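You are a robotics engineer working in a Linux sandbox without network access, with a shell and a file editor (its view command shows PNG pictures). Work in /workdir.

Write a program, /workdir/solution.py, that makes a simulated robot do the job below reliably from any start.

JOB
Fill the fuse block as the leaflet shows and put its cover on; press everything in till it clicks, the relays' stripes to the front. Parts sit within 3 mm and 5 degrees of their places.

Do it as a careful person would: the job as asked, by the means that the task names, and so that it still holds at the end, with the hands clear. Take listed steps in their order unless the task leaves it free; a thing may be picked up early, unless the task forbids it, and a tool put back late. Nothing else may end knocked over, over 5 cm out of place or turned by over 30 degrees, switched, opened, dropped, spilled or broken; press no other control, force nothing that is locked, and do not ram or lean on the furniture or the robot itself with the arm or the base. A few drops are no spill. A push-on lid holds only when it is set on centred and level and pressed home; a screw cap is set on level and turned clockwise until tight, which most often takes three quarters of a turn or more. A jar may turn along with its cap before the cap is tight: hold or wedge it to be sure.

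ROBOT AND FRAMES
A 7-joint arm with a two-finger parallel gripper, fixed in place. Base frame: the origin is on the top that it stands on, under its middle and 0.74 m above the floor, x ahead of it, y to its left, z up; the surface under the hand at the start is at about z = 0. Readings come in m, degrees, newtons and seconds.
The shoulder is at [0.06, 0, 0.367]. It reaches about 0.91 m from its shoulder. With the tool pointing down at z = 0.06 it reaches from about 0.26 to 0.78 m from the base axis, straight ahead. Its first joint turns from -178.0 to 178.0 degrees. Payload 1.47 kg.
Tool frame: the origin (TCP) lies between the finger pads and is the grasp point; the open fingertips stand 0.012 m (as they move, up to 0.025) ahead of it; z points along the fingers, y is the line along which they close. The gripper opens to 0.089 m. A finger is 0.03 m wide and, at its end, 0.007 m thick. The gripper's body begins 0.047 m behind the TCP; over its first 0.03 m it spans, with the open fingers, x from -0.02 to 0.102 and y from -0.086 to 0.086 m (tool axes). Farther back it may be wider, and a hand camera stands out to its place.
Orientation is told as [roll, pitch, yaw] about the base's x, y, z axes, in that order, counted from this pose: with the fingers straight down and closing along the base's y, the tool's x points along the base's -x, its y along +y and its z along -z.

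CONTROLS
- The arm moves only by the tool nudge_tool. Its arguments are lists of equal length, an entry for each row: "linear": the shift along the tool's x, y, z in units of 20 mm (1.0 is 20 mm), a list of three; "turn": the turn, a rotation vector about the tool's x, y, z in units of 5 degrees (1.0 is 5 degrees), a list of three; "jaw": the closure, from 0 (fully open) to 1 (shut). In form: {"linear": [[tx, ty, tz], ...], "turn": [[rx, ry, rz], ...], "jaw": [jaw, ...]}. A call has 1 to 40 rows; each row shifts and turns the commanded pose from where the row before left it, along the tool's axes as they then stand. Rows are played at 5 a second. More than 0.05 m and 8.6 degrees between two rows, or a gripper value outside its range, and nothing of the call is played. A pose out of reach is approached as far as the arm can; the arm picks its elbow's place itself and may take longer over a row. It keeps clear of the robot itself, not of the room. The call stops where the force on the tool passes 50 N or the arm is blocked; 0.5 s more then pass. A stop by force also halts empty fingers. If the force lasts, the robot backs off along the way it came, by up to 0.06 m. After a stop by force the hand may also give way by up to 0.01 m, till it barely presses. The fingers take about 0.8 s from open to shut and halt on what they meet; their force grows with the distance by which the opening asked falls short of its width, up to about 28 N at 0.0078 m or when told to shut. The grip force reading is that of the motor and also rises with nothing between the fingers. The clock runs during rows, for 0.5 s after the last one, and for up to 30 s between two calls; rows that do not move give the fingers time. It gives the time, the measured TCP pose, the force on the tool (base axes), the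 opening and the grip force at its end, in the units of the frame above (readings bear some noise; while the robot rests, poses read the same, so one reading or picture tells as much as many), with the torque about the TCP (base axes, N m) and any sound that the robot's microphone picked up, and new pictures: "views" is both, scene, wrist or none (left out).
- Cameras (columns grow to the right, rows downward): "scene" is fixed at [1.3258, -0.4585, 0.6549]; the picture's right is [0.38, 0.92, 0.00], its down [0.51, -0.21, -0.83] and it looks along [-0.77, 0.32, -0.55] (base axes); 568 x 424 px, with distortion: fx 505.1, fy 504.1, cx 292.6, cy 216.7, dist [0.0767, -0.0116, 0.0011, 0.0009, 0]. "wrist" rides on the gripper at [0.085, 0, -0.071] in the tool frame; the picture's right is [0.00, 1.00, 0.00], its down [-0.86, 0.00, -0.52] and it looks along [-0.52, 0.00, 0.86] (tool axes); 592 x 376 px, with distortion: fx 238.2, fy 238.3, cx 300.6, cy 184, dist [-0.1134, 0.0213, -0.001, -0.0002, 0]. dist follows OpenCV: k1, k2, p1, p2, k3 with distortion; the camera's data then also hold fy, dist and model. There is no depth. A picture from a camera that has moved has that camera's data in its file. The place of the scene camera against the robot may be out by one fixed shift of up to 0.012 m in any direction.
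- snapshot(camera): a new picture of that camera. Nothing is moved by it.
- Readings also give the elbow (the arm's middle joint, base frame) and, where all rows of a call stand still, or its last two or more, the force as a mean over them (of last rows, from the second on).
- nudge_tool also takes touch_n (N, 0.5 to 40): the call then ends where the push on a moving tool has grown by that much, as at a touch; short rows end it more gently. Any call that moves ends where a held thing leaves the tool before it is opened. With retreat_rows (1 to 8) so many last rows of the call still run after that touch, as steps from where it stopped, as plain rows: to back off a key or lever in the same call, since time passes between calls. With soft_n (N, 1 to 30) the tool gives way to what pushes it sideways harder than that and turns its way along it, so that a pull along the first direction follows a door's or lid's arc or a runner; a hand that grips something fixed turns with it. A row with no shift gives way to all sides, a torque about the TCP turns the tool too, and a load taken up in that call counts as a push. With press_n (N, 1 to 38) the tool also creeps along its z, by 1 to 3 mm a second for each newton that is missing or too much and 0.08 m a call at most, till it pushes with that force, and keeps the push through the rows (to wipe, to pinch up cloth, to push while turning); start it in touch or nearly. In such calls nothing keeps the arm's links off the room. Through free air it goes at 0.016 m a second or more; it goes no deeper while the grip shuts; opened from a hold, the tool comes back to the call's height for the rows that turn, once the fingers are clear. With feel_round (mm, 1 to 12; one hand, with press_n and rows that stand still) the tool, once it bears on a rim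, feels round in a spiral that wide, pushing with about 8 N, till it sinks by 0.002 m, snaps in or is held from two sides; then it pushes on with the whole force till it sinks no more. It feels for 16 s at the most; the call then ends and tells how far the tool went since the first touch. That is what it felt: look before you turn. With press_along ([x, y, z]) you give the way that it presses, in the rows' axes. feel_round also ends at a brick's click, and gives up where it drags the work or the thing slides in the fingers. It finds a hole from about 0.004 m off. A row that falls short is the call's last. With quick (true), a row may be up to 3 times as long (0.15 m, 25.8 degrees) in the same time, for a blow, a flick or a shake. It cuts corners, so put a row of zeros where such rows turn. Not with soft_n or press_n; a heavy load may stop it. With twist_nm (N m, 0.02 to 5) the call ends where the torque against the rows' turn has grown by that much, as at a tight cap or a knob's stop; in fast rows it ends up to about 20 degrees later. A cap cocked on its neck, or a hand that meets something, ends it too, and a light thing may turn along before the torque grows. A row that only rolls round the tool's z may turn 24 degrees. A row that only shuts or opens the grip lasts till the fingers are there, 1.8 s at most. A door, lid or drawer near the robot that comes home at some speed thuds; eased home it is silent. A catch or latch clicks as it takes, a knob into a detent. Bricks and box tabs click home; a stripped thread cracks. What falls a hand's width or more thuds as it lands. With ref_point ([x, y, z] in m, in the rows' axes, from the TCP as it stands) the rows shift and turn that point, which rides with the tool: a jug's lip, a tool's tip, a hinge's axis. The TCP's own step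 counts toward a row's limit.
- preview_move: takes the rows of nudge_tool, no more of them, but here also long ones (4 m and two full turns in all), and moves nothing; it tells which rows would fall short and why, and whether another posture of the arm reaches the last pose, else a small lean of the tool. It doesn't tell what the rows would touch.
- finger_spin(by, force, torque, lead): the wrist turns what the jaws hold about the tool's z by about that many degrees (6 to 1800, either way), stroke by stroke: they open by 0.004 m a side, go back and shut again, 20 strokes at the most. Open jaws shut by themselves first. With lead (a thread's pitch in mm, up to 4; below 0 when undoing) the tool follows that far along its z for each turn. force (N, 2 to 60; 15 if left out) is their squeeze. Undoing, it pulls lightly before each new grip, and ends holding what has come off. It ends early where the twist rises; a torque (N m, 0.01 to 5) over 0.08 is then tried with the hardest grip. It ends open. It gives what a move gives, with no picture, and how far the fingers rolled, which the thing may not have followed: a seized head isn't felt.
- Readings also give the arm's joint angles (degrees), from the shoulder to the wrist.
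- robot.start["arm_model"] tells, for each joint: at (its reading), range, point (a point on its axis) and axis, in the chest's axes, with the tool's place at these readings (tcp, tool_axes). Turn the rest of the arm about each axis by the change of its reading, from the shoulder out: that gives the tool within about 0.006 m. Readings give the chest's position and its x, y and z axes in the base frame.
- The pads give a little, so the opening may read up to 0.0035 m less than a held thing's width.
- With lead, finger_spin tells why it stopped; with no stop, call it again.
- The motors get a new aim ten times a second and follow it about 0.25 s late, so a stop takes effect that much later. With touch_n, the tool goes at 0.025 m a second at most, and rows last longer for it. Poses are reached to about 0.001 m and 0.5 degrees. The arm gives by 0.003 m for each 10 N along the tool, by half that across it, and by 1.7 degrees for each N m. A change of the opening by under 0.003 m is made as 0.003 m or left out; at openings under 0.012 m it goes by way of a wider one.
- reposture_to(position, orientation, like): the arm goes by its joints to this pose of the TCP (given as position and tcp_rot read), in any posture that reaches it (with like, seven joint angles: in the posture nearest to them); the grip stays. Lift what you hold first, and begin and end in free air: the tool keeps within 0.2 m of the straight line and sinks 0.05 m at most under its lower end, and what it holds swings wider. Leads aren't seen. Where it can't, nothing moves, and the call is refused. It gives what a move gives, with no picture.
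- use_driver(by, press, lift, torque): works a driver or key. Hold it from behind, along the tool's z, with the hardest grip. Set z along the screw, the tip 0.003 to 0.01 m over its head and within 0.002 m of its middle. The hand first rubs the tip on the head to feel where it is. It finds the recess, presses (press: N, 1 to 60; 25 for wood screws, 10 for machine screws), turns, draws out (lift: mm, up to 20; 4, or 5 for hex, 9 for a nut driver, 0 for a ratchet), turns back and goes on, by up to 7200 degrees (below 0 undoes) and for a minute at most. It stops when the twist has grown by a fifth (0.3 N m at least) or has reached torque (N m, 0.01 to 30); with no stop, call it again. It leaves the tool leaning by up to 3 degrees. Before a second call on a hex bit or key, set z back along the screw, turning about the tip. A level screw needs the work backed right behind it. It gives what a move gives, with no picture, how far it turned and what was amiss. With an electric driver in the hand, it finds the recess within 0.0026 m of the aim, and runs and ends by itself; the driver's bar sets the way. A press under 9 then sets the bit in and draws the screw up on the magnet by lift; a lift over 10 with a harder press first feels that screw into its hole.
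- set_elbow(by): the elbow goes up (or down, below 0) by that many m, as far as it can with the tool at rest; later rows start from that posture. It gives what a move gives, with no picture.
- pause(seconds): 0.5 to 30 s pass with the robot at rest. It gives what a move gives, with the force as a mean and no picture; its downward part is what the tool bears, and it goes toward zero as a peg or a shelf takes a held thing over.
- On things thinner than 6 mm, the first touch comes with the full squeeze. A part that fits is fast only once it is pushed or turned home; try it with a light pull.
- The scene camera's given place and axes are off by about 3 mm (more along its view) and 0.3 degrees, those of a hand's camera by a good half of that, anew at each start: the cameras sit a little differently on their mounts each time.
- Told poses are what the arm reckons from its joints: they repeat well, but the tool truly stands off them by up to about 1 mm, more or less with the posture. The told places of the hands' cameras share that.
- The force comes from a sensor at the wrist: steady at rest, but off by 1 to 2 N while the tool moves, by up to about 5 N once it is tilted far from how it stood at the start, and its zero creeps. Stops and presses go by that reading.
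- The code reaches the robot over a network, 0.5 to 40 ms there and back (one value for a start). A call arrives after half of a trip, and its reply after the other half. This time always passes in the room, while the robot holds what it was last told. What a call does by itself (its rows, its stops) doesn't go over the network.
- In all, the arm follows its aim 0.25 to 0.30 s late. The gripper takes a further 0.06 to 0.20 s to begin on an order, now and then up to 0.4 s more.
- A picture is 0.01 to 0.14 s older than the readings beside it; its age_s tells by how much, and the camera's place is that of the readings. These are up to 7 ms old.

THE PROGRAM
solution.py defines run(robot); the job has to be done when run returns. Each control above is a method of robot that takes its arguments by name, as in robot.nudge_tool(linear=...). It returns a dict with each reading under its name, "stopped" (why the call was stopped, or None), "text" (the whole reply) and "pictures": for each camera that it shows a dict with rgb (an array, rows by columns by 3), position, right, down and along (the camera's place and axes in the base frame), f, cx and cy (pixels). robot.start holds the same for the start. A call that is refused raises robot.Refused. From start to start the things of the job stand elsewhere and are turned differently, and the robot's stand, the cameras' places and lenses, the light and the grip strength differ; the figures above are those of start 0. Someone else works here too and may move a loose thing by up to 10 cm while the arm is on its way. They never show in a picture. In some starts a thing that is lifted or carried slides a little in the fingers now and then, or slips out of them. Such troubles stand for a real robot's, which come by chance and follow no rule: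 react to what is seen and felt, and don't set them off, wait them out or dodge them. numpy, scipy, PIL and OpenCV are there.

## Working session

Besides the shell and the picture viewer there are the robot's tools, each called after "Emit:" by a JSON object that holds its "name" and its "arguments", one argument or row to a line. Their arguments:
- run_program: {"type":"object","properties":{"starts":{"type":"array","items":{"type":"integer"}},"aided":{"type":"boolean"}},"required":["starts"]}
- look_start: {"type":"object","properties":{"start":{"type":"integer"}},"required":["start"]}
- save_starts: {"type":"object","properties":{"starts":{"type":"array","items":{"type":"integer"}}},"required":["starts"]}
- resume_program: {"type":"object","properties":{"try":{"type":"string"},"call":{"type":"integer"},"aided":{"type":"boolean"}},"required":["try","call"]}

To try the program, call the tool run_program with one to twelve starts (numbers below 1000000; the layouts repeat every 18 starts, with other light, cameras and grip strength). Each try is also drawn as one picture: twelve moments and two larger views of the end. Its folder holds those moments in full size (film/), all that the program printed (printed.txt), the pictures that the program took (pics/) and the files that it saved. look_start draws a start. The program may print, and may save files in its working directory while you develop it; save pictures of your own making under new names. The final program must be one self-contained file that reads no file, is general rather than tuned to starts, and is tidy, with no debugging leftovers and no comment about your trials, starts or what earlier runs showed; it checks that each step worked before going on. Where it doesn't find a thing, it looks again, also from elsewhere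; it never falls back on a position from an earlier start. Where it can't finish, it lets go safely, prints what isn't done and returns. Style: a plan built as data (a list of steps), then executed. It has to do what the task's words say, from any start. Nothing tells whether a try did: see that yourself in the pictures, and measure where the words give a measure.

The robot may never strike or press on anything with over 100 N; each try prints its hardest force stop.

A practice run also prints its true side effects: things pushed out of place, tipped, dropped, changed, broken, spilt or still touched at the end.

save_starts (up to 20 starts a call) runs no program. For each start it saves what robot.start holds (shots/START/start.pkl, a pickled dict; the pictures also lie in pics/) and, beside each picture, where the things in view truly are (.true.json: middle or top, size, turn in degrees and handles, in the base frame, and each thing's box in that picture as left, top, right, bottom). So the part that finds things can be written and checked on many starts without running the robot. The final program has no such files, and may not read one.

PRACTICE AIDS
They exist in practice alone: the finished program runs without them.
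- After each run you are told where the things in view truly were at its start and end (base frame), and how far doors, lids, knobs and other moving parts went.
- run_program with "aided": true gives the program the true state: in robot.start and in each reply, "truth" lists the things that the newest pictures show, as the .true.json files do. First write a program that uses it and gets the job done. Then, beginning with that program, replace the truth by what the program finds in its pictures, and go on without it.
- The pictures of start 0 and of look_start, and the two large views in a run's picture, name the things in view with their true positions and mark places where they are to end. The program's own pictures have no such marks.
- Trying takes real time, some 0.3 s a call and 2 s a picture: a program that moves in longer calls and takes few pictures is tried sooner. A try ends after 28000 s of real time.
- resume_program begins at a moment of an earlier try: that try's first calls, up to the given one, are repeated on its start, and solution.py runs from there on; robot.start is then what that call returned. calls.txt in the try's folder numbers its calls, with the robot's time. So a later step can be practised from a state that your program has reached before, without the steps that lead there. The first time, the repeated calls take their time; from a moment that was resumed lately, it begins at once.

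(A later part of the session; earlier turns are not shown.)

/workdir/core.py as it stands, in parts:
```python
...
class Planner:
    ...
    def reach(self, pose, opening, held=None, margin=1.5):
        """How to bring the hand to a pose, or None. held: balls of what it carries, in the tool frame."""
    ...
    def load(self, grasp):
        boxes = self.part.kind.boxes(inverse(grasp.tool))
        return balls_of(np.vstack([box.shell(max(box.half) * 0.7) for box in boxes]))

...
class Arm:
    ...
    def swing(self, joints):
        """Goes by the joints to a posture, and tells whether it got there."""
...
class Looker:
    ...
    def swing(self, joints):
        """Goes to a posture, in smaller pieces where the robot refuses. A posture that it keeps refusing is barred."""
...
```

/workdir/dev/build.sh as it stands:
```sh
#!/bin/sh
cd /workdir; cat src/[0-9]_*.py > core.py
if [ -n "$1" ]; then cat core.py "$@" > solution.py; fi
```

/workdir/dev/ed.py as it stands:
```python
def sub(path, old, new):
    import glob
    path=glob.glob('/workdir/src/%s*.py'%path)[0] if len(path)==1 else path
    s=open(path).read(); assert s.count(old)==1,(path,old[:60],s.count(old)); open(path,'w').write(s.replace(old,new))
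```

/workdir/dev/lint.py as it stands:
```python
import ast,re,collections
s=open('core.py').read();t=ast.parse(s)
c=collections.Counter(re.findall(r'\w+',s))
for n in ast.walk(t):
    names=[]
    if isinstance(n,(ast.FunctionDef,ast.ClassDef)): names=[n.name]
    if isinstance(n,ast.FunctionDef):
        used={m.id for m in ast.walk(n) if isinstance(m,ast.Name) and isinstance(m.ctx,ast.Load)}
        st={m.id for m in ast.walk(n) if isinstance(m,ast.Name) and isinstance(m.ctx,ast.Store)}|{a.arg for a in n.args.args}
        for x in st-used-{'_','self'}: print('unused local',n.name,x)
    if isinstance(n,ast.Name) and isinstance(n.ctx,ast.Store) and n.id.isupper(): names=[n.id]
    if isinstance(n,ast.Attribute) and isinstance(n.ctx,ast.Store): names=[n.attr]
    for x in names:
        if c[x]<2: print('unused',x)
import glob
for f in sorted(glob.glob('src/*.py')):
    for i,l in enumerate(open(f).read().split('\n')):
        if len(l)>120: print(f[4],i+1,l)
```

```bash
cd /workdir/dev && PYTHONPATH=. python - <<'E'
from ed import sub
sub('7', """        \"\"\"Goes to a posture, in smaller pieces where the robot refuses. A posture that it keeps refusing is barred.\"\"\"
        if self.arm.swing(joints):
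            return True
        if self.arm.stopped:
            raise""", """        \"\"\"Goes to a posture, in smaller pieces where the robot refuses. A posture that it cannot reach is barred.\"\"\"
        if self.arm.swing(joints):
            return True
        if self.arm.stopped:
            self.world.barred += [joints] if 'blocked' in self.arm.stopped else []
            raise""")
sub('3', """            self.known[key] = self.reach(goal @ grasp.tool, grasp.width + spare, self.load(grasp), margin=1.0)
""", """            found = self.reach(goal @ grasp.tool, grasp.width + spare, self.load(grasp), margin=1.0)
            self.known[key] = found if found and found.joints[3] < LOADED_ELBOW_LIMIT else None
""")
sub('3', """EASY_RADIUS = 430.0
""", """EASY_RADIUS = 430.0
LOADED_ELBOW_LIMIT = 172.0
""")
E
cd /workdir && dev/build.sh && python dev/lint.py; cat src/5_picture.py
```

```text
unused run
# ---------------------------------------------------------------- pictures

class Picture:
    """A picture with its camera. tool and opening are given for the hand's camera."""

    def __init__(self, shot, pose, tool=None, opening=None):
        self.shot, self.pose, self.tool, self.opening = shot, pose, tool, opening
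        self.rgb = np.array(shot['rgb'], np.float32)
        self.focal = np.array([shot['f'], shot.get('fy', shot['f'])])
        self.centre = np.array([shot['cx'], shot['cy']])
        self.lens = np.array(shot.get('dist', np.zeros(5)), float)
        rows, columns = (np.arange(0.5, size, 2) for size in self.rgb.shape[:2])
        self.rays = np.float32(self.ray(np.dstack(np.meshgrid(columns, rows)))).transpose(2, 0, 1).copy()
        self.hand = np.zeros(self.rgb.shape[:2], bool) if tool is None else self.hand_mask()
        self.slopes, self.shares = {}, {}

    @property
    def eye(self):
        return self.pose[:3, 3]

    def remounted(self, mount):
        return Picture(self.shot, self.tool @ mount, self.tool, self.opening)

    def project(self, points, pose=None):
        local = apply(inverse(self.pose if pose is None else pose), points)
        x, y = np.moveaxis(local[..., :2] / np.maximum(local[..., 2:], 1), -1, 0)
        k1, k2, p1, p2, k3 = self.lens
        r = np.minimum(x * x + y * y, 3)
        gain = 1 + r * (k1 + r * (k2 + r * k3))
        x, y = np.clip(x, -20, 20), np.clip(y, -20, 20)
        return np.stack([x * gain + 2 * p1 * x * y + p2 * (r + 2 * x * x),
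                         y * gain + 2 * p2 * x * y + p1 * (r + 2 * y * y)], -1) * self.focal + self.centre

    def ray(self, pixels):
        pixels = np.asarray(pixels, float)
        flat = cv2.undistortPointsIter(((pixels - self.centre) / self.focal).reshape(-1, 1, 2), np.eye(3), self.lens,
                                       None, None, (cv2.TERM_CRITERIA_COUNT, 20, 0)).reshape(pixels.shape)
        return np.concatenate([flat, np.ones_like(flat[..., :1])], -1) @ self.pose[:3, :3].T

    def hit(self, pixels, z):
        """Where the pixels' rays meet the level plane at height z."""
        ray = self.ray(pixels)
        return self.eye + ray * (z - self.eye[2]) / np.minimum(ray[..., 2:], -1e-3)

    def without_hand(self, image):
        image = np.array(image, np.float32)
        image[self.hand] = np.nan
        return image

    def sample(self, points, image=None):
        """The image's values at points in space; NaN outside of the picture and behind the hand."""
        return lookup(self.without_hand(self.rgb if image is None else image), self.project(points))

    def flatten(self, plane, half, step, image=None):
        """The picture as it lies on the x-y plane of a frame; columns follow x and rows follow y."""
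        x, y = np.meshgrid(*(np.arange(-round(h / step), round(h / step) + 1) * step for h in half))
        return self.sample(apply(plane, np.dstack([x, y, 0 * x])), image)

    def gradients(self, sigma):
        """The colour gradients along columns and rows, relative to the local brightness; NaN behind the hand."""
        if sigma not in self.slopes:
            smooth, light = blur(self.rgb, sigma), blur(brightness(self.rgb), 4)[..., None] + 25
            self.slopes[sigma] = [self.without_hand(np.gradient(smooth, axis=axis) / light) for axis in (1, 0)]
        return self.slopes[sigma]

    def covered(self, boxes, extra=0.0):
        """The pixels in which the boxes, grown by extra, stand in front of the table."""
        mask = np.zeros(self.rays.shape[1:], bool)
        for box in boxes:
            half = np.float32(np.array(box.half) + box.rounding + extra)[:, None, None]
            eye = np.float32(apply(inverse(box.pose), self.eye))[:, None, None]
            pace = 1 / (np.tensordot(np.float32(box.pose[:3, :3].T), self.rays, 1) + np.float32(1e-9))
            enter, leave = (-eye * pace - half * np.abs(pace)).max(0), (-eye * pace + half * np.abs(pace)).min(0)
            mask |= (enter < leave) & (leave > 0) & (self.eye[2] + enter * self.rays[2] > -1)
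        return cv2.resize(np.uint8(mask), self.rgb.shape[1::-1], interpolation=cv2.INTER_NEAREST) > 0

    def hand_mask(self):
        finger = [slab((-15, 15), (0, 7.5), (-16, 0)), slab((-15, 15), (0, 13), (-50, -14)),
                  slab((-15, 15), (-1, 24), (-62, -35)), slab((-12, 12), (-4, 46), (-90, -50))]
        boxes = [slab((-33, 33), (-62, 62), (-120, -48))]
        for turn in (0, 180):
            boxes += [box.at(level(0, 0, 0, turn) @ level(0, self.opening / 2, tip_z(self.opening))) for box in finger]
        return self.covered([box.at(self.tool) for box in boxes], 0.8)


def lookup(image, pixels):
    rows = pixels.astype(np.float32).reshape(len(pixels), -1, 2)
    values = cv2.remap(image, rows, None, cv2.INTER_LINEAR, borderValue=(np.nan,) * 3)
    return values.reshape(pixels.shape[:-1] + image.shape[2:])


def brightness(rgb):
    return rgb.mean(-1)


def blur(image, sigma):
    return cv2.GaussianBlur(np.asarray(image, np.float32), (0, 0), sigma)


def peak(scores):
    """The highest score and its (column, row), refined between pixels."""
    _, best, _, (column, row) = cv2.minMaxLoc(scores)
    place = np.array([column, row], float)
    for axis, line, i in ((0, scores[row], column), (1, scores[:, column], row)):
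        if 0 < i < len(line) - 1:
            place[axis] += (line[i + 1] - line[i - 1]) / (2 * (2 * best - line[i + 1] - line[i - 1]) + 1e-9)
    return best, place


def stencil(patches, half, step, yaw=0.0):
    """An image, laid out as Picture.flatten does it, that is 1 within the rectangles (x, y, width, depth)."""
    x, y = np.meshgrid(*(np.arange(-round(h / step), round(h / step) + 1) * step for h in half))
    x, y, _ = np.moveaxis(np.dstack([x, y, 0 * x]) @ rot(2, yaw), -1, 0)
    image = np.zeros(x.shape, np.float32)
    for px, py, width, depth in patches:
        inside = np.clip(np.minimum(width / 2 - np.abs(x - px), depth / 2 - np.abs(y - py)) / step + 0.5, 0, 1)
        image = np.maximum(image, inside.astype(np.float32))
    return image


def footprint(box, extra=0.0):
    return (*box.pose[:2, 3], 2 * (box.half[0] + extra), 2 * (box.half[1] + extra))


# ---------------------------------------------------------------- finding the block

def blade_slots(places):
    return [(x + side * 8.28, y, 9.4, 2.2) for x, y in places for side in (-1, 1)]


BLOCK_SLOTS = blade_slots((s.x, s.y) for s in FUSE_SOCKETS) + [
    (s.x + x, s.y + y, width, depth) for s in RELAY_SOCKETS
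    for x, y, width, depth in ((-8.55, 0, 2.2, 7.8), (8.55, 0, 2.2, 7.8), (0, 8.55, 7.8, 2.2), (0, -7.6, 2.2, 7.8))]


def rough_bench(picture):
    """The best match for a dark block between two wooden holders: (score up to 1, bench pose)."""
    step, plane, half = 5.0, level(250, 0, 20), (950, 950)
    value, (red, green, _) = picture.rgb.max(2), np.moveaxis(blur(picture.rgb, 1) + 10, -1, 0)
    dark, redness = value < 0.45 * np.percentile(value, 75), np.log(red / green)
    wood = np.clip((redness - np.median(redness[~dark]) - 0.05) / 0.08, 0, 1) * ~dark
    maps = [np.nan_to_num(picture.flatten(plane, half, step, mask)) for mask in (dark, wood, wood)]
    best = (0.0, None)
    for yaw in range(0, 360, 4):
        scores = []
        for seen, box in zip(maps, (BLOCK[0], FUSE_HOLDER, RELAY_HOLDER)):
            inner, outer = (stencil([footprint(box, extra)], (310, 310), step, yaw) for extra in (0, 25))
            scores.append(cv2.filter2D(seen, -1, inner / inner.sum() - (outer - inner) / (outer - inner).sum()))
        score, place = peak(np.minimum(scores[0], 1.4 * scores[1] + scores[2]) * 0.4 + 0.2 * sum(scores))
        if score > best[0]:
            best = (score, level(*(place * step - half + plane[:2, 3]), 0, yaw))
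    return best


def match_pattern(picture, plane, slots, reach=16.0):
    """Lays the whole pattern of slots on the picture: (correlation, corrected plane)."""
    step = 0.5
    half = np.abs(np.array(slots)[:, :2]).max(0).round() + 8
    light = np.log(picture.flatten(plane, half + reach, step, brightness(picture.rgb)) + 10)
    light = np.nan_to_num(light, nan=float(np.nanmin(light)))
    darker = np.minimum(cv2.morphologyEx(blur(light, 1), cv2.MORPH_BLACKHAT, np.ones((11, 11))), 0.7)
    best = (0.0, plane)
    for yaw in np.arange(-5, 5.1, 0.5):
        score, place = peak(cv2.matchTemplate(darker, blur(stencil(slots, half, step, yaw), 1.2), cv2.TM_CCOEFF_NORMED))
        if score > best[0]:
            best = (score, plane @ level(*(place * step - reach), 0, yaw))
    return best


def match_slots(picture, plane, slots):
    """Rows of (x, y, column, row) for the slots that are plainly seen near where the plane puts them."""
    step, reach, rows, grey = 0.2, 1.6, [], brightness(picture.rgb)
    for x, y, width, depth in slots:
        here, half = plane @ level(x, y), np.array([width, depth]) / 2 + 1.3
        half = np.round(half / step) * step
        sight = picture.eye - here[:3, 3]
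        patch = picture.flatten(here, half + reach, step, grey)
        if np.isnan(patch).any() or sight[2] < 0.8 * np.linalg.norm(sight):
            continue
        template = -blur(stencil([(0, 0, width, depth)], half, step), 3)
        score, place = peak(cv2.matchTemplate(patch, template, cv2.TM_CCOEFF_NORMED))
        shift = place * step - reach
        if score > 0.65 and np.abs(shift).max() < reach - step:
            rows.append((x, y, *picture.project(apply(here, (*shift, 0)))))
    return np.array(rows).reshape(-1, 4)


def calibrate(pictures, bench, mount):
    """Fits the block, the fuse holder and the camera's mount to the slots seen in several pictures.

    Each picture may have been taken a little off its told place. Returns the three poses and the number of
    block slots that agree with them.
    """
    holder = bench @ level(*FUSE_HOLDER.pose[:2, 3])
    patterns = ((bench, DECK_Z, BLOCK_SLOTS), (holder, HOLDER_Z, blade_slots(HOLDER_SLOTS)))
    seen = []
    for (number, picture), (which, (pose, z, slots)) in itertools.product(enumerate(pictures), enumerate(patterns)):
        if np.isfinite(picture.sample(pose[None, :3, 3] + Z * z)).all():
            score, plane = match_pattern(picture, moved(pose, Z * z), slots)
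            rows = match_slots(picture, plane, slots) if score > 0.25 else []
            if len(rows) > 3:
                seen.append((number, which, np.column_stack([rows[:, :2], np.full(len(rows), z)]), rows[:, 2:]))

    def unpack(v):
        block = bench @ level(*v[:4])
        return block, block @ level(*FUSE_HOLDER.pose[:2, 3]) @ level(*v[4:6]), nudged(mount, v[6:12])

    def errors(v):
        poses, slack = unpack(v), v[12:].reshape(-1, 3)
        cameras = [moved(picture.tool, shift) @ poses[2] for picture, shift in zip(pictures, slack)]
        return [pictures[number].project(apply(poses[which], points), cameras[number]) - pixels
                for number, which, points, pixels in seen]

    doubt = np.r_[50, 50, 0.25, 20, 1, 1, [1.5] * 3, [0.15] * 3, [0.5, 0.5, 0.3] * len(pictures)]
    fit = least_squares(lambda v: np.concatenate([e.ravel() for e in errors(v)] + [0.5 * v / doubt]), 0 * doubt,
                        x_scale=doubt, loss='soft_l1', f_scale=0.6)
    agreeing = sum((np.linalg.norm(e, axis=1) < 1.2).sum() for e, entry in zip(errors(fit.x), seen) if entry[1] == 0)
    return (*unpack(fit.x), agreeing)


# ---------------------------------------------------------------- the leaflet

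PLAN_VIEW = level(126, 71)
HUES = {'red': 358, 'orange': 24, 'yellow': 48, 'green': 130, 'blue': 222, 'purple': 273}


def locate_leaflet(pictures, bench):
    """Fits the sheet's border, which is whiter than the table: (score up to 1, pose)."""
    foot = [(x, 6, 0, 1) for x in np.linspace(-200, 200, 21)]
    sides = [(-210 * inward, y, inward, 0) for inward in (1, -1) for y in np.linspace(12, 100, 8)]
    border = np.array(foot + sides, float)
    pairs = apply(SHEET_PLANE, [np.column_stack([border[:, :2] + by * border[:, 2:], np.zeros(len(border))])
                                for by in (4, -4)])
    blues = [np.log(blur(picture.rgb[..., 2], 0.7) + 20) for picture in pictures]

    def scores(guesses):
        turned = np.einsum('mij,snj->msni', rot(2, guesses[:, 2]), pairs)
        points = apply(bench, turned + (guesses * (1, 1, 0))[:, None, None])
        steps = -np.diff([picture.sample(points, blue) for picture, blue in zip(pictures, blues)], axis=2)[:, :, 0]
        count = np.maximum(np.isfinite(steps).sum((0, 2)), len(border) * 0.7)
        return np.nansum(np.clip(steps / 0.2, -0.5, 1), axis=(0, 2)) / count

    best = np.array([30.0, 205.0, 0.0])
    for reach, step in (((210, 90, 14), (30, 3, 1)), ((150, 9, 1.5), (3, 1.5, 0.5)), ((4, 3, 0.6), (1, 0.5, 0.2))):
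        guesses = best + grid(*(np.arange(-r, r + s / 2, s) for r, s in zip(reach, step)))
        merit = scores(guesses)
        best = guesses[merit >= merit.max() - 0.003].mean(0) if step[0] == 1 else guesses[merit.argmax()]
    return merit.max(), bench @ level(best[0], best[1], 0, best[2])


def hue_distance(hue, colour):
    return np.abs((hue - HUES[colour] + 180) % 360 - 180)


def read_plan_view(picture, leaflet):
    """Reads the leaflet's view from above: (the paper's colour, the colour for each socket), or None."""
    step, reach, half = 0.5, 20, np.array([62, 47])
    plane = leaflet @ SHEET_PLANE @ PLAN_VIEW
    dark = np.nan_to_num(picture.flatten(plane, half + reach, step, -brightness(picture.rgb)), nan=-picture.rgb.max())
    score, place, scale = max(((*peak(cv2.matchTemplate(dark, stencil([(0, 0, 182 * scale, 131 * scale)], half, step),
                                                        cv2.TM_CCOEFF_NORMED)), scale)
                               for scale in np.arange(0.5, 0.66, 0.01)), key=lambda match: match[0])
    plane = plane @ level(*(place * step - reach))

    def colour_at(xs, ys):
        return np.median(picture.sample(apply(plane, grid(xs, ys, (0,)) * scale)), axis=0)

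    paper = colour_at(range(-80, 81, 10), (-78, 74))
    seen = np.array([colour_at(s.x + np.linspace(-8, 8, 9), s.y + np.linspace(-1, 1, 3) * s.kind.half[1] / 3)
                     for s in SOCKETS])
    if score < 0.6 or np.isnan(seen).any() or np.isnan(paper).any():
        return None
    hue, saturation, value = cv2.cvtColor(np.float32(seen / paper)[None], cv2.COLOR_RGB2HSV)[0].T
    colours = {}
    for socket, h, s, v in zip(SOCKETS, hue, saturation, value):
        choices = [colour for colour in HUES if KIND_OF[colour] is socket.kind]
        plain = socket.kind is RELAY and s < 0.2
        colours[socket] = ('grey' if v > 0.35 else 'black') if plain else min(choices, key=lambda c: hue_distance(h, c))
    return paper / paper.mean(), colours
```

```bash
cd /workdir && cat src/6_parts.py
```

```text
# ---------------------------------------------------------------- seeing the parts

def box_edges(box, weight=1.0):
    """Rows of (start, end, two adjoining faces, weight). A face is its normal times its width beside the edge."""
    half, rows = np.array(box.half), []
    for axis, a, b in itertools.product(range(3), (-1, 1), (-1, 1)):
        along, u, v = np.eye(3)[[axis, (axis + 1) % 3, (axis + 2) % 3]]
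        middle = box.pose[:3, 3] + (a * u + b * v) * half
        rows.append(np.r_[middle - along * half, middle + along * half, 2 * a * u * (half @ v), 2 * b * v * (half @ u),
                          weight * np.sqrt(2 * half[axis])])
    return rows


def blade_edges(x, y, across, width, top, length):
    side, down, face = np.array(across) * width / 2, -Z * length, np.cross(across, Z) * width
    root = np.array([x, y, top])
    left, right = root - side, root + side
    ends = [(left, left + down), (right, right + down), (left + down, right + down)]
    return [np.r_[a, b, face, -face, 0.7 * np.sqrt(np.linalg.norm(b - a))] for a, b in ends]


BODY_EDGES = {FUSE: np.array(box_edges(FUSE.body)), RELAY: np.array(box_edges(RELAY.body)),
              COVER: np.array(box_edges(COVER.body, 1.5) + box_edges(COVER.below))}
PIN_EDGES = {
    FUSE: np.vstack([blade_edges(x, 0, X, 8, -10.8, 12.7) for x in (-8.25, 8.25)]),
    RELAY: np.vstack([blade_edges(x, y, across, 6.3, -12.5, 11)
                      for x, y, across in ((-8.55, 0, Y), (8.55, 0, Y), (0, 8.55, X), (0, -7.6, Y))]),
    COVER: np.zeros((0, 13))}
EDGE_SAMPLES = np.linspace(0.12, 0.88, 6)[:, None]


def edge_support(picture, kind, poses, pins=True, sigma=0.8):
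    """For each pose: the weighted sum of the contrast along the part's visible edges, and the sum of the weights."""
    edges = np.vstack([BODY_EDGES[kind], PIN_EDGES[kind]]) if pins else BODY_EDGES[kind]
    points = edges[:, None, :3] + EDGE_SAMPLES * (edges[:, None, 3:6] - edges[:, None, :3])
    axes, places = poses[:, :3, :3], poses[:, :3, 3]
    sight = np.einsum('mji,mj->mi', axes, picture.eye - places)[:, None] - points.mean(1)
    facing = np.maximum((sight * edges[:, 6:9]).sum(2), (sight * edges[:, 9:12]).sum(2))
    weights = np.clip(facing * picture.focal[0] / (sight ** 2).sum(2) / 4, 0, 1) * edges[:, 12]
    pixels = picture.project(apply_each(poses, points.reshape(-1, 3)).reshape(-1, *points.shape))
    course = pixels[:, :, -1:] - pixels[:, :, :1]
    course /= np.linalg.norm(course, axis=3, keepdims=True) + 1e-6
    by_column, by_row = (lookup(gradient, pixels) for gradient in picture.gradients(sigma))
    across = by_column * course[..., 1:] - by_row * course[..., :1]
    valid = np.isfinite(across[..., 0])
    if pins and kind is not COVER:
        first = len(BODY_EDGES[kind])
        faces = np.array([-1, 1])[:, None, None, None, None] * (kind.half + 0.5)
        bounds = (faces - points[first:]) / (sight[:, first:, None] + 1e-9)
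        valid[:, first:] &= np.maximum(bounds.min(0).max(3), 0) > bounds.max(0).min(3)
    halves = np.where(valid[..., None], across, 0).reshape(*weights.shape, 2, 3, 3).sum(3)
    counts = valid.reshape(*weights.shape, 2, 3).sum(3)
    contrast = np.linalg.norm(halves, axis=3) / np.maximum(counts, 1) * (sigma + 0.7) / 1.5
    weights = weights[..., None] * counts / 6
    return (weights * contrast / (contrast + 0.07)).sum((1, 2)), weights.sum((1, 2))


def colour_share(picture, colour, poses):
    """For each pose: the share of points just within the body's edges that show its colour."""
    kind = KIND_OF[colour]
    edges = BODY_EDGES[kind][:12]
    points = (edges[:, None, :3] + EDGE_SAMPLES * (edges[:, None, 3:6] - edges[:, None, :3])).reshape(-1, 3)
    points *= 1 - 1.0 / kind.half
    shares = lookup(picture.shares[colour], picture.project(apply_each(poses, points)))
    return np.nan_to_num(shares, nan=0.7).mean(1)


def evidence(pictures, colour, poses, **options):
    """Grows with each edge that is seen; falls with each that is missing, and where the colour is."""
    total = 0.0
    for picture in pictures:
        support, weight = edge_support(picture, KIND_OF[colour], poses, **options)
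        total += support - 0.3 * weight
        if colour in picture.shares:
            total += (15 if colour == 'grey' else 35) * (colour_share(picture, colour, poses) - 1)
    return total


def clarity(picture, kind, pose):
    """The mean contrast (0 to 1) along the body's edges."""
    support, weight = edge_support(picture, kind, pose[None], pins=False)
    return float(support[0] / max(weight[0], 8))


def varied(pose, changes):
    """Copies of a pose, shifted and turned about its origin; changes are given along the base's axes."""
    poses = np.tile(pose, (len(changes), 1, 1))
    poses[:, :3, 3] += changes[:, :3]
    poses[:, :3, :3] = Rotation.from_rotvec(np.radians(changes[:, 3:])).as_matrix() @ pose[:3, :3]
    return poses


def refine(pictures, colour, pose, doubt, rounds=6, count=70, **options):
    """Improves a part's pose within the doubt (three shifts, three turns) by sampling: (evidence, pose)."""
    random, doubt = np.random.default_rng(0), np.array(doubt, float)
    mean, spread = np.zeros(6), np.diag(doubt ** 2)
    for _ in range(rounds):
        changes = np.vstack([mean, random.multivariate_normal(mean, spread, count)]) * (doubt > 0)
        merit = evidence(pictures, colour, varied(pose, changes), **options)
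        costs = 0.1 * ((changes / (doubt + 1e-9)) ** 2).sum(1) - merit
        best = changes[np.argsort(costs)[:count // 7]]
        mean, spread = best.mean(0), 0.75 * np.cov(best.T) + 0.25 * spread
    poses = varied(pose, mean[None])
    return float(evidence(pictures, colour, poses, **options)[0]), poses[0]


def top_match(picture, colour, pose):
    """How well (up to 1) the picture shows a relay's stripe and lettering where the pose puts them."""
    step, half = 0.5, np.array([12.5, 13])
    seen = picture.flatten(pose @ level(0, 0, RELAY.half[2]), half + 2.5, step)
    tone = np.median(seen, axis=(0, 1))
    if np.isnan(seen).any() or colour not in HUES and np.ptp(tone) > 0.33 * tone.max() + 6:
        return 0.0
    stripe = stencil([(0, -10.3, 22.4, 4.2)], half, step)
    lettering = stencil([(0, 8.1, 15, 5.6), (0, -0.6, 16, 5.6)], half, step)
    template = 0.6 * stripe - lettering if colour == 'grey' else stripe + 0.5 * lettering
    return float(cv2.matchTemplate(seen[..., 1], blur(template, 1.5), cv2.TM_CCOEFF_NORMED).max())


def ground_z(world, place):
    """The height of whatever fixed thing lies under a place."""
    local = apply(inverse(world.bench), place)[:2]
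    return max([0.0] + [2 * box.half[2] for box in FIXTURES
                        if box is not TABS and (np.abs(local - box.pose[:2, 3]) < box.half[:2]).all()])


def racked(world, pictures, colour, pixel):
    """The pose of a part that is seen at a pixel of the first picture, if it stands in one of the holders."""
    kind = KIND_OF[colour]
    origin, places = {RELAY: (world.bench, RELAY_RACK), FUSE: (world.holder, HOLDER_SLOTS), COVER: (None, [])}[kind]
    for x, y in places:
        pose = origin @ level(x, y, HOLDER_Z + kind.half[2])
        if np.linalg.norm(pictures[0].hit(pixel, pose[2, 3] + 3)[:2] - pose[:2, 3]) < 12:
            pose = max(directions(pictures, colour, pose), key=lambda fit: fit[0])[1]
            return pose if any(convincing(picture, colour, pose) for picture in pictures) else None
    return None


def resting_guesses(world, picture, kind, pixel, upended=False):
    """Ways in which a part that is seen at a pixel may rest; their yaw is still open."""
    guesses = []
    for axes in USUAL_RESTS[kind] + [INVERTED, ON_EDGE] * upended:
        height = kind.resting_z(axes)
        for ground in (0.0, kind.seat_z + 1 - height) if kind is COVER else (0.0, HOLDER_Z):
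            place = picture.hit(pixel, ground + height + 0.3 * kind.half @ np.abs(axes[2])) * (1, 1, 0)
            if abs(ground_z(world, place) - ground) < (12 if kind is COVER else 5) or ground == 0:
                guesses.append(frame(place + Z * (ground + height), axes))
    return guesses


def fit_part(pictures, colour, guesses):
    """The best of the guesses in every direction: (its lead over any other way of resting, pose)."""
    fits, shifts = [], np.arange(-7.5, 8, 2.5)
    for guess in guesses:
        span = 90 if KIND_OF[colour] is RELAY and rest_of(guess) != 'lying' else 180
        for first in range(0, span, 45):
            poses = varied(guess, grid(shifts, shifts, (0,), (0,), (0,), np.arange(first, first + 45, 7.5)))
            rough = poses[evidence(pictures, colour, poses, pins=False, sigma=1.6).argmax()]
            _, pose = refine(pictures, colour, rough, (1.5, 1.5, 0, 0, 0, 5), pins=False, rounds=4)
            fits += directions(pictures, colour, pose)
    fits.sort(key=lambda fit: -fit[0])
    others = [merit for merit, pose in fits if np.linalg.norm(turn_between(pose, fits[0][1])) > 40]
    return fits[0][0] - max(others, default=0.0), fits[0][1]


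def directions(pictures, colour, pose):
    """(evidence, pose) for each way round in which a body with this outline may be meant."""
    kind = KIND_OF[colour]
    if rest_of(pose) == 'lying':
        rolls = range(0, 360, 90) if kind is RELAY else (0,)
        return [(evidence(pictures, colour, np.array([turned @ level(0, 0, 0, roll) for roll in rolls])).max(), turned)
                for turned in (pose, pose @ frame(axes=rot(1, 180)))]
    merit = evidence(pictures, colour, pose[None], pins=False)[0]
    if kind is not RELAY or rest_of(pose) == 'inverted':
        return [(merit, pose)]
    return [(merit + 20 * sum(max(top_match(picture, colour, turned) - 0.5, -0.1) for picture in pictures), turned)
            for turned in (pose @ level(0, 0, 0, turn) for turn in range(0, 360, 90))]


def colour_masks(picture, world):
    """For each colour of a part, the pixels that show it on the table; and the pixels that may show a loose part."""
    rgb = blur(picture.rgb / world.white, 0.7)
    hue, saturation, value = np.moveaxis(cv2.cvtColor(rgb, cv2.COLOR_RGB2HSV), -1, 0)
    table = picture.covered([WORK_TOP.at(world.bench)])
    seated = [box for part in world.parts if part.seated for box in part.boxes()]
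    table &= ~picture.hand & ~picture.covered(world.furniture(), 3)
    free = table & ~picture.covered(seated, 3)
    block = picture.covered([box.at(world.bench) for box in BLOCK + COLLARS + [TABS]], 2)
    wood = picture.covered([box.at(world.bench) for box in (FUSE_HOLDER, RELAY_HOLDER)], 2)
    bare = free & ~block & ~wood
    if bare.sum() < 500:
        return {}, free
    tone, tint = np.median(value[bare]), np.median(saturation[bare])
    vivid = saturation * (value + 10) / tone
    masks = {colour: (hue_distance(hue, colour) < 26) & (saturation > 0.17) & (vivid > 0.13)
             for colour in ('green', 'blue', 'purple')}
    masks['blue'] &= saturation > 0.35
    masks['red'] = (hue_distance(hue, 'red') < 12) & (saturation > 0.17) & (vivid > 0.15)
    warm = vivid > tint + 0.17
    masks['orange'], masks['yellow'] = warm & (hue > 10) & (hue < 36), warm & (hue >= 36) & (hue < 66)
    masks['black'] = (value < 0.3 * tone) & (saturation < 0.4) & ~block
    blueness = blur(np.log((rgb[..., 2] + 10) / (rgb[..., :2].mean(2) + 10)), 1.2)
    bare &= (saturation < tint + 0.15) & (value > 0.5 * tone)
    around = blur(blueness * bare, 30) / (blur(bare, 30) + 1e-6)
    neutral = (blueness > around + 0.4 * tint) & (blueness < 0.2) & (saturation < 0.2)
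    masks['grey'] = neutral & (value > 0.35 * tone) & ~block
    picture.shares = {colour: picture.without_hand(blur(masks[colour], 0.8)) for colour in (*HUES, 'grey')}
    for colour in ('orange', 'yellow'):
        masks[colour] &= ~wood | (saturation > 0.8) & (value > 0.8 * tone)
    return {colour: mask & table for colour, mask in masks.items()}, free


def blobs(world, picture, masks, free):
    """(colour, middle pixel) of each patch that is seen whole and has about the size of a part."""
    found, furniture = [], picture.covered(world.furniture(), 3) & ~picture.hand
    for colour, mask in masks.items():
        hidden = np.pad(~(free | furniture) if colour in HUES else ~free, 1, constant_values=True)
        rim = cv2.dilate(np.uint8(hidden), np.ones((3, 3)))[1:-1, 1:-1] > 0
        gap, speck = {'black': (5, 3), 'grey': (3, 5)}.get(colour, (3, 3))
        mask = cv2.morphologyEx(np.uint8(mask & free), cv2.MORPH_CLOSE, np.ones((gap, gap)))
        mask = cv2.morphologyEx(mask, cv2.MORPH_OPEN, np.ones((speck, speck)))
        count, labels, stats, middles = cv2.connectedComponentsWithStats(mask)
        cut = np.bincount(labels[rim], minlength=count)
        for area, pixel, border in zip(stats[1:, cv2.CC_STAT_AREA], middles[1:], cut[1:]):
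            corner, right, down = picture.hit(pixel + np.array([(0, 0), (1, 0), (0, 1)]), 20)
            sight = corner - picture.eye
            size = area * abs(np.cross(right - corner, down - corner) @ sight) / np.linalg.norm(sight)
            if (np.linalg.norm(sight) < min(520, -2 * sight[2]) and border < 0.7 * np.sqrt(area)
                    and 200 < size < (1100 if KIND_OF[colour] is FUSE else 1900)):
                found.append((colour, pixel))
    return found


def convincing(picture, colour, pose):
    """Whether a picture shows a part of that colour at that pose."""
    kind = KIND_OF[colour]
    if colour in ('grey', 'black') and rest_of(pose) == 'standing':
        return top_match(picture, colour, pose) > 0.5
    share = colour_share(picture, colour, pose[None])[0] if colour in picture.shares else None
    if share is None:
        return clarity(picture, kind, pose) > (0.55 if kind is COVER else 0.62)
    return clarity(picture, kind, pose) > 0.5 and share > (0.5 if colour == 'grey' else 0.4)


def recognise(world, picture, colour, pixel):
    """The part that a patch of colour belongs to, or None. The cover is known by its black handle."""
    pose = racked(world, [picture], colour, pixel)
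    if pose is not None:
        return Part(colour, pose, np.linalg.norm(picture.eye - pose[:3, 3]))
    for name in ('clear', colour) if colour == 'black' else (colour,):
        pose = fit_part([picture], name, resting_guesses(world, picture, KIND_OF[name], pixel))[1]
        part = Part(name, pose, np.linalg.norm(picture.eye - pose[:3, 3]))
        if convincing(picture, name, pose) and Obstacles(world.fixtures()).gap(part.shell()) > -7:
            return part
    return None


def in_plain_view(world, picture, free, part):
    pixels = np.round(picture.project(part.kind.body.at(part.pose).corners(6))).astype(int)
    sight = picture.eye - part.place
    if (pixels < 0).any() or (pixels >= free.shape[::-1]).any() or np.linalg.norm(sight) > min(450, 1.5 * sight[2]):
        return False
    line = balls_of(np.linspace(part.place + Z * 5, picture.eye, 60))
    return free[pixels[:, 1], pixels[:, 0]].all() and Obstacles(world.boxes(without=part)).gap(line) > 0


def is_phantom(world, part, coloured):
    """Whether a part would be inside the cover, or is only the shaded side of one of the coloured parts."""
    if part.kind is COVER:
        return False
    covers = [other.boxes()[1] for other in world.parts if other.kind is COVER]
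    if covers and Obstacles(covers).gap(balls_of([part.place])) <= 0:
        return True
    return part.colour not in HUES and any(Obstacles(part.boxes()).gap(other.shell()) < -4 for other in coloured)


def observe(world, picture):
    """Brings the list of loose parts up to date with a picture."""
    masks, free = colour_masks(picture, world)
    unseen, coloured = [part for part in world.parts if not part.seated], []
    for colour, pixel in blobs(world, picture, masks, free):
        seen = recognise(world, picture, colour, pixel)
        if seen is None:
            continue
        coloured += [seen] if colour in HUES else []
        alike = (part for part in world.parts if part.colour == seen.colour)
        known = next((part for part in alike if apart(part.pose, seen.pose) < 20), None)
        if known is None:
            world.parts.append(seen)
        elif known in unseen:
            unseen.remove(known)
            known.sightings += 1
            if seen.range < known.range or apart(known.pose, seen.pose) > 8 and seen.range < 300:
                known.pose, known.range, known.leaning = seen.pose, seen.range, False
    for part in unseen:
        if masks and in_plain_view(world, picture, free, part):
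            pose = refine([picture], part.colour, part.pose, (1, 1, 0, 0, 0, 2), rounds=3)[1]
            if part.sightings < 2 or clarity(picture, part.kind, pose) < 0.58:
                world.parts.remove(part)
    world.parts[:] = [part for part in world.parts if part.seated or not is_phantom(world, part, coloured)]


def stray_patch(world, picture, colour, swept):
    """Points on a part of a colour that lies on the block, or rests in a way that was not recognised; or None.

    swept: places where such a patch was pushed before. One that is still there may only be a shadow.
    """
    masks, free = colour_masks(picture, world)
    block = picture.covered([box.at(world.bench) for box in BLOCK[1:]], -1) & free
    if not masks or colour not in HUES and block.sum() < 500:
        return None
    if colour in HUES:
        alike = [part for part in world.parts if part.colour in HUES and hue_distance(HUES[part.colour], colour) < 35]
        mask = masks[colour] & ~picture.covered([box for part in alike for box in part.boxes()], 2.5)
    else:
        light = blur(brightness(picture.rgb), 0.7)
        contrast = np.log((light + 5) / (np.median(light[block]) + 5))
        mask = block & (contrast > 0.7 if colour == 'grey' else contrast < -0.45)
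    size = 3 if colour in HUES else 9
    count, labels = cv2.connectedComponents(cv2.morphologyEx(np.uint8(mask), cv2.MORPH_OPEN, np.ones((size, size))))
    best, most = None, 0.0
    for label in range(1, count):
        pixels = np.argwhere(labels == label)[:, ::-1]
        on_block = ground_z(world, picture.hit(pixels.mean(0), STRAY_Z)) >= DECK_Z
        points = picture.hit(pixels, STRAY_Z if on_block else 10)
        sight = picture.eye - points.mean(0)
        area = len(points) * sight[2] ** 2 / picture.focal.prod()
        merit = area / 3 ** sum(np.linalg.norm(points.mean(0) - place) < 8 for place in swept)
        sized = area > 70 and (on_block or np.ptp(points, axis=0).max() < 45)
        if sized and merit > most and sight[2] > 0.75 * np.linalg.norm(sight):
            best, most = points[::1 + len(points) // 60], merit
    return best


def leaning_cover(world, pictures, near):
    """The pose of a cover that has fallen on something, from its dark handle and its edges; or None."""
    points = grid(range(-140, 141, 4), range(-140, 141, 4), range(50, 111, 5)) + near * (1, 1, 0)
    darkness = []
    for picture in pictures:
        light = np.log(brightness(picture.rgb) + 10)
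        darkness.append(picture.sample(points.reshape(-1, 13, 3), blur(light, 14) - blur(light, 3)).ravel())
    darkness = np.sort(np.nan_to_num(darkness, nan=0.25), axis=0)[:2].sum(0)
    darkness[Obstacles(world.boxes()).gaps(balls_of(points)) < 12] = -np.inf
    fits = []
    for _ in range(5):
        place = points[darkness.argmax()]
        darkness[np.linalg.norm(points - place, axis=1) < 30] = -np.inf
        for yaw in range(0, 180, 30):
            pose = level(*place, yaw)
            for sigma, doubt in ((4, (4, 4, 6, 14, 14, 12)), (2, (2, 2, 3, 5, 5, 4)), (0.8, (1, 1, 1.5, 2, 2, 1.5))):
                merit, pose = refine(pictures, 'clear', pose, doubt, count=140, sigma=sigma)
            fits.append((merit, pose))
    pose = max(fits, key=lambda fit: fit[0])[1]
    clear = sum(clarity(picture, COVER, pose) > 0.6 for picture in pictures)
    return pose if clear >= 2 and rest_of(pose) == 'standing' else None


def measure(world, pictures, part):
    """Fits a part to close pictures, and tells whether the way it rests is beyond doubt."""
    pixel = pictures[0].project(part.place)
    pose = racked(world, pictures, part.colour, pixel)
    if pose is not None:
        part.pose, part.leaning = pose, False
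        return True
    guesses = resting_guesses(world, pictures[0], part.kind, pixel, upended=part.kind is FUSE)
    lead, pose = fit_part(pictures, part.colour, guesses)
    merit, part.pose = refine(pictures, part.colour, pose, (0.7, 0.7, 0, 0, 0, 1.5), pins=part.kind is FUSE)
    crowded = Obstacles(world.boxes(without=part)).gap(part.shell()) < 3
    part.leaning, part.range = bool(part.place[2] > 20 and rest_of(part.pose) == 'lying'), 0.0
    if crowded and len(pictures) > 1 and part.kind is not COVER and not part.upended:
        fits = [refine(pictures, part.colour, moved(part.pose, Z * rise), (1.5, 1.5, 2, 10, 10, 4), rounds=9, count=140)
                for rise in (0, 3, 7)]
        tilted, pose = max(fits, key=lambda fit: fit[0])
        differs = pose[2, 3] > part.place[2] + 1.5 or np.linalg.norm(turn_between(part.pose, pose)) > 8
        if tilted > merit + 2 and differs:
            part.pose, part.leaning = pose, True
    return lead > 2.5 and not crowded


def still_there(picture, colour, pose):
    """A lenient check for a part that stands between the fingers and is partly hidden by them."""
    edges = clarity(picture, KIND_OF[colour], pose)
    if colour in picture.shares and colour != 'grey':
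        return edges > 0.6 or colour_share(picture, colour, pose[None])[0] > 0.35
    return edges > 0.4
```

```bash
cd /workdir && dev/build.sh && cp core.py solution.py && python -c "import solution"; ls runs/034_start53 runs/034_start53/film; ls runs/034_start53/pics | tail -3; cat dev/fin.py; grep -n -i -E "start [0-9]|trial|debug|run [0-9]|open\(|truth|TODO" solution.py
```

```text
runs/034_start53:
calls.txt
film
film.png
log.pkl
out.txt
parts.pkl
pics
printed.txt
solution.py
states.pkl

runs/034_start53/film:
00_0s.png
01_39s.png
02_80s.png
03_117s.png
04_170s.png
05_237s.png
06_331s.png
07_459s.png
08_637s.png
09_745s.png
10_874s.png
11_992s.png
625_wrist.png
641_wrist.json
641_wrist.png
from off import *
ims=[]
for d in sorted(glob.glob('runs/%s_*'%sys.argv[1]),key=lambda d:int(d.split('start')[1])):
    n=pickle.load(open(d+'/log.pkl','rb'))['pics'][-1]['n'];D=load_run(d,lambda e:e['n']==n);p=D['pictures'][-1]
    im=np.nan_to_num(p.flatten(D['bench']@level(0,0,51),(105,75),0.7))[::-1];im=255*(im/max(im.max(),1))**0.8
    ims.append(label(u8(im),d[5:]))
vis.save('v/a.png',vis.tile(ims,4))
```

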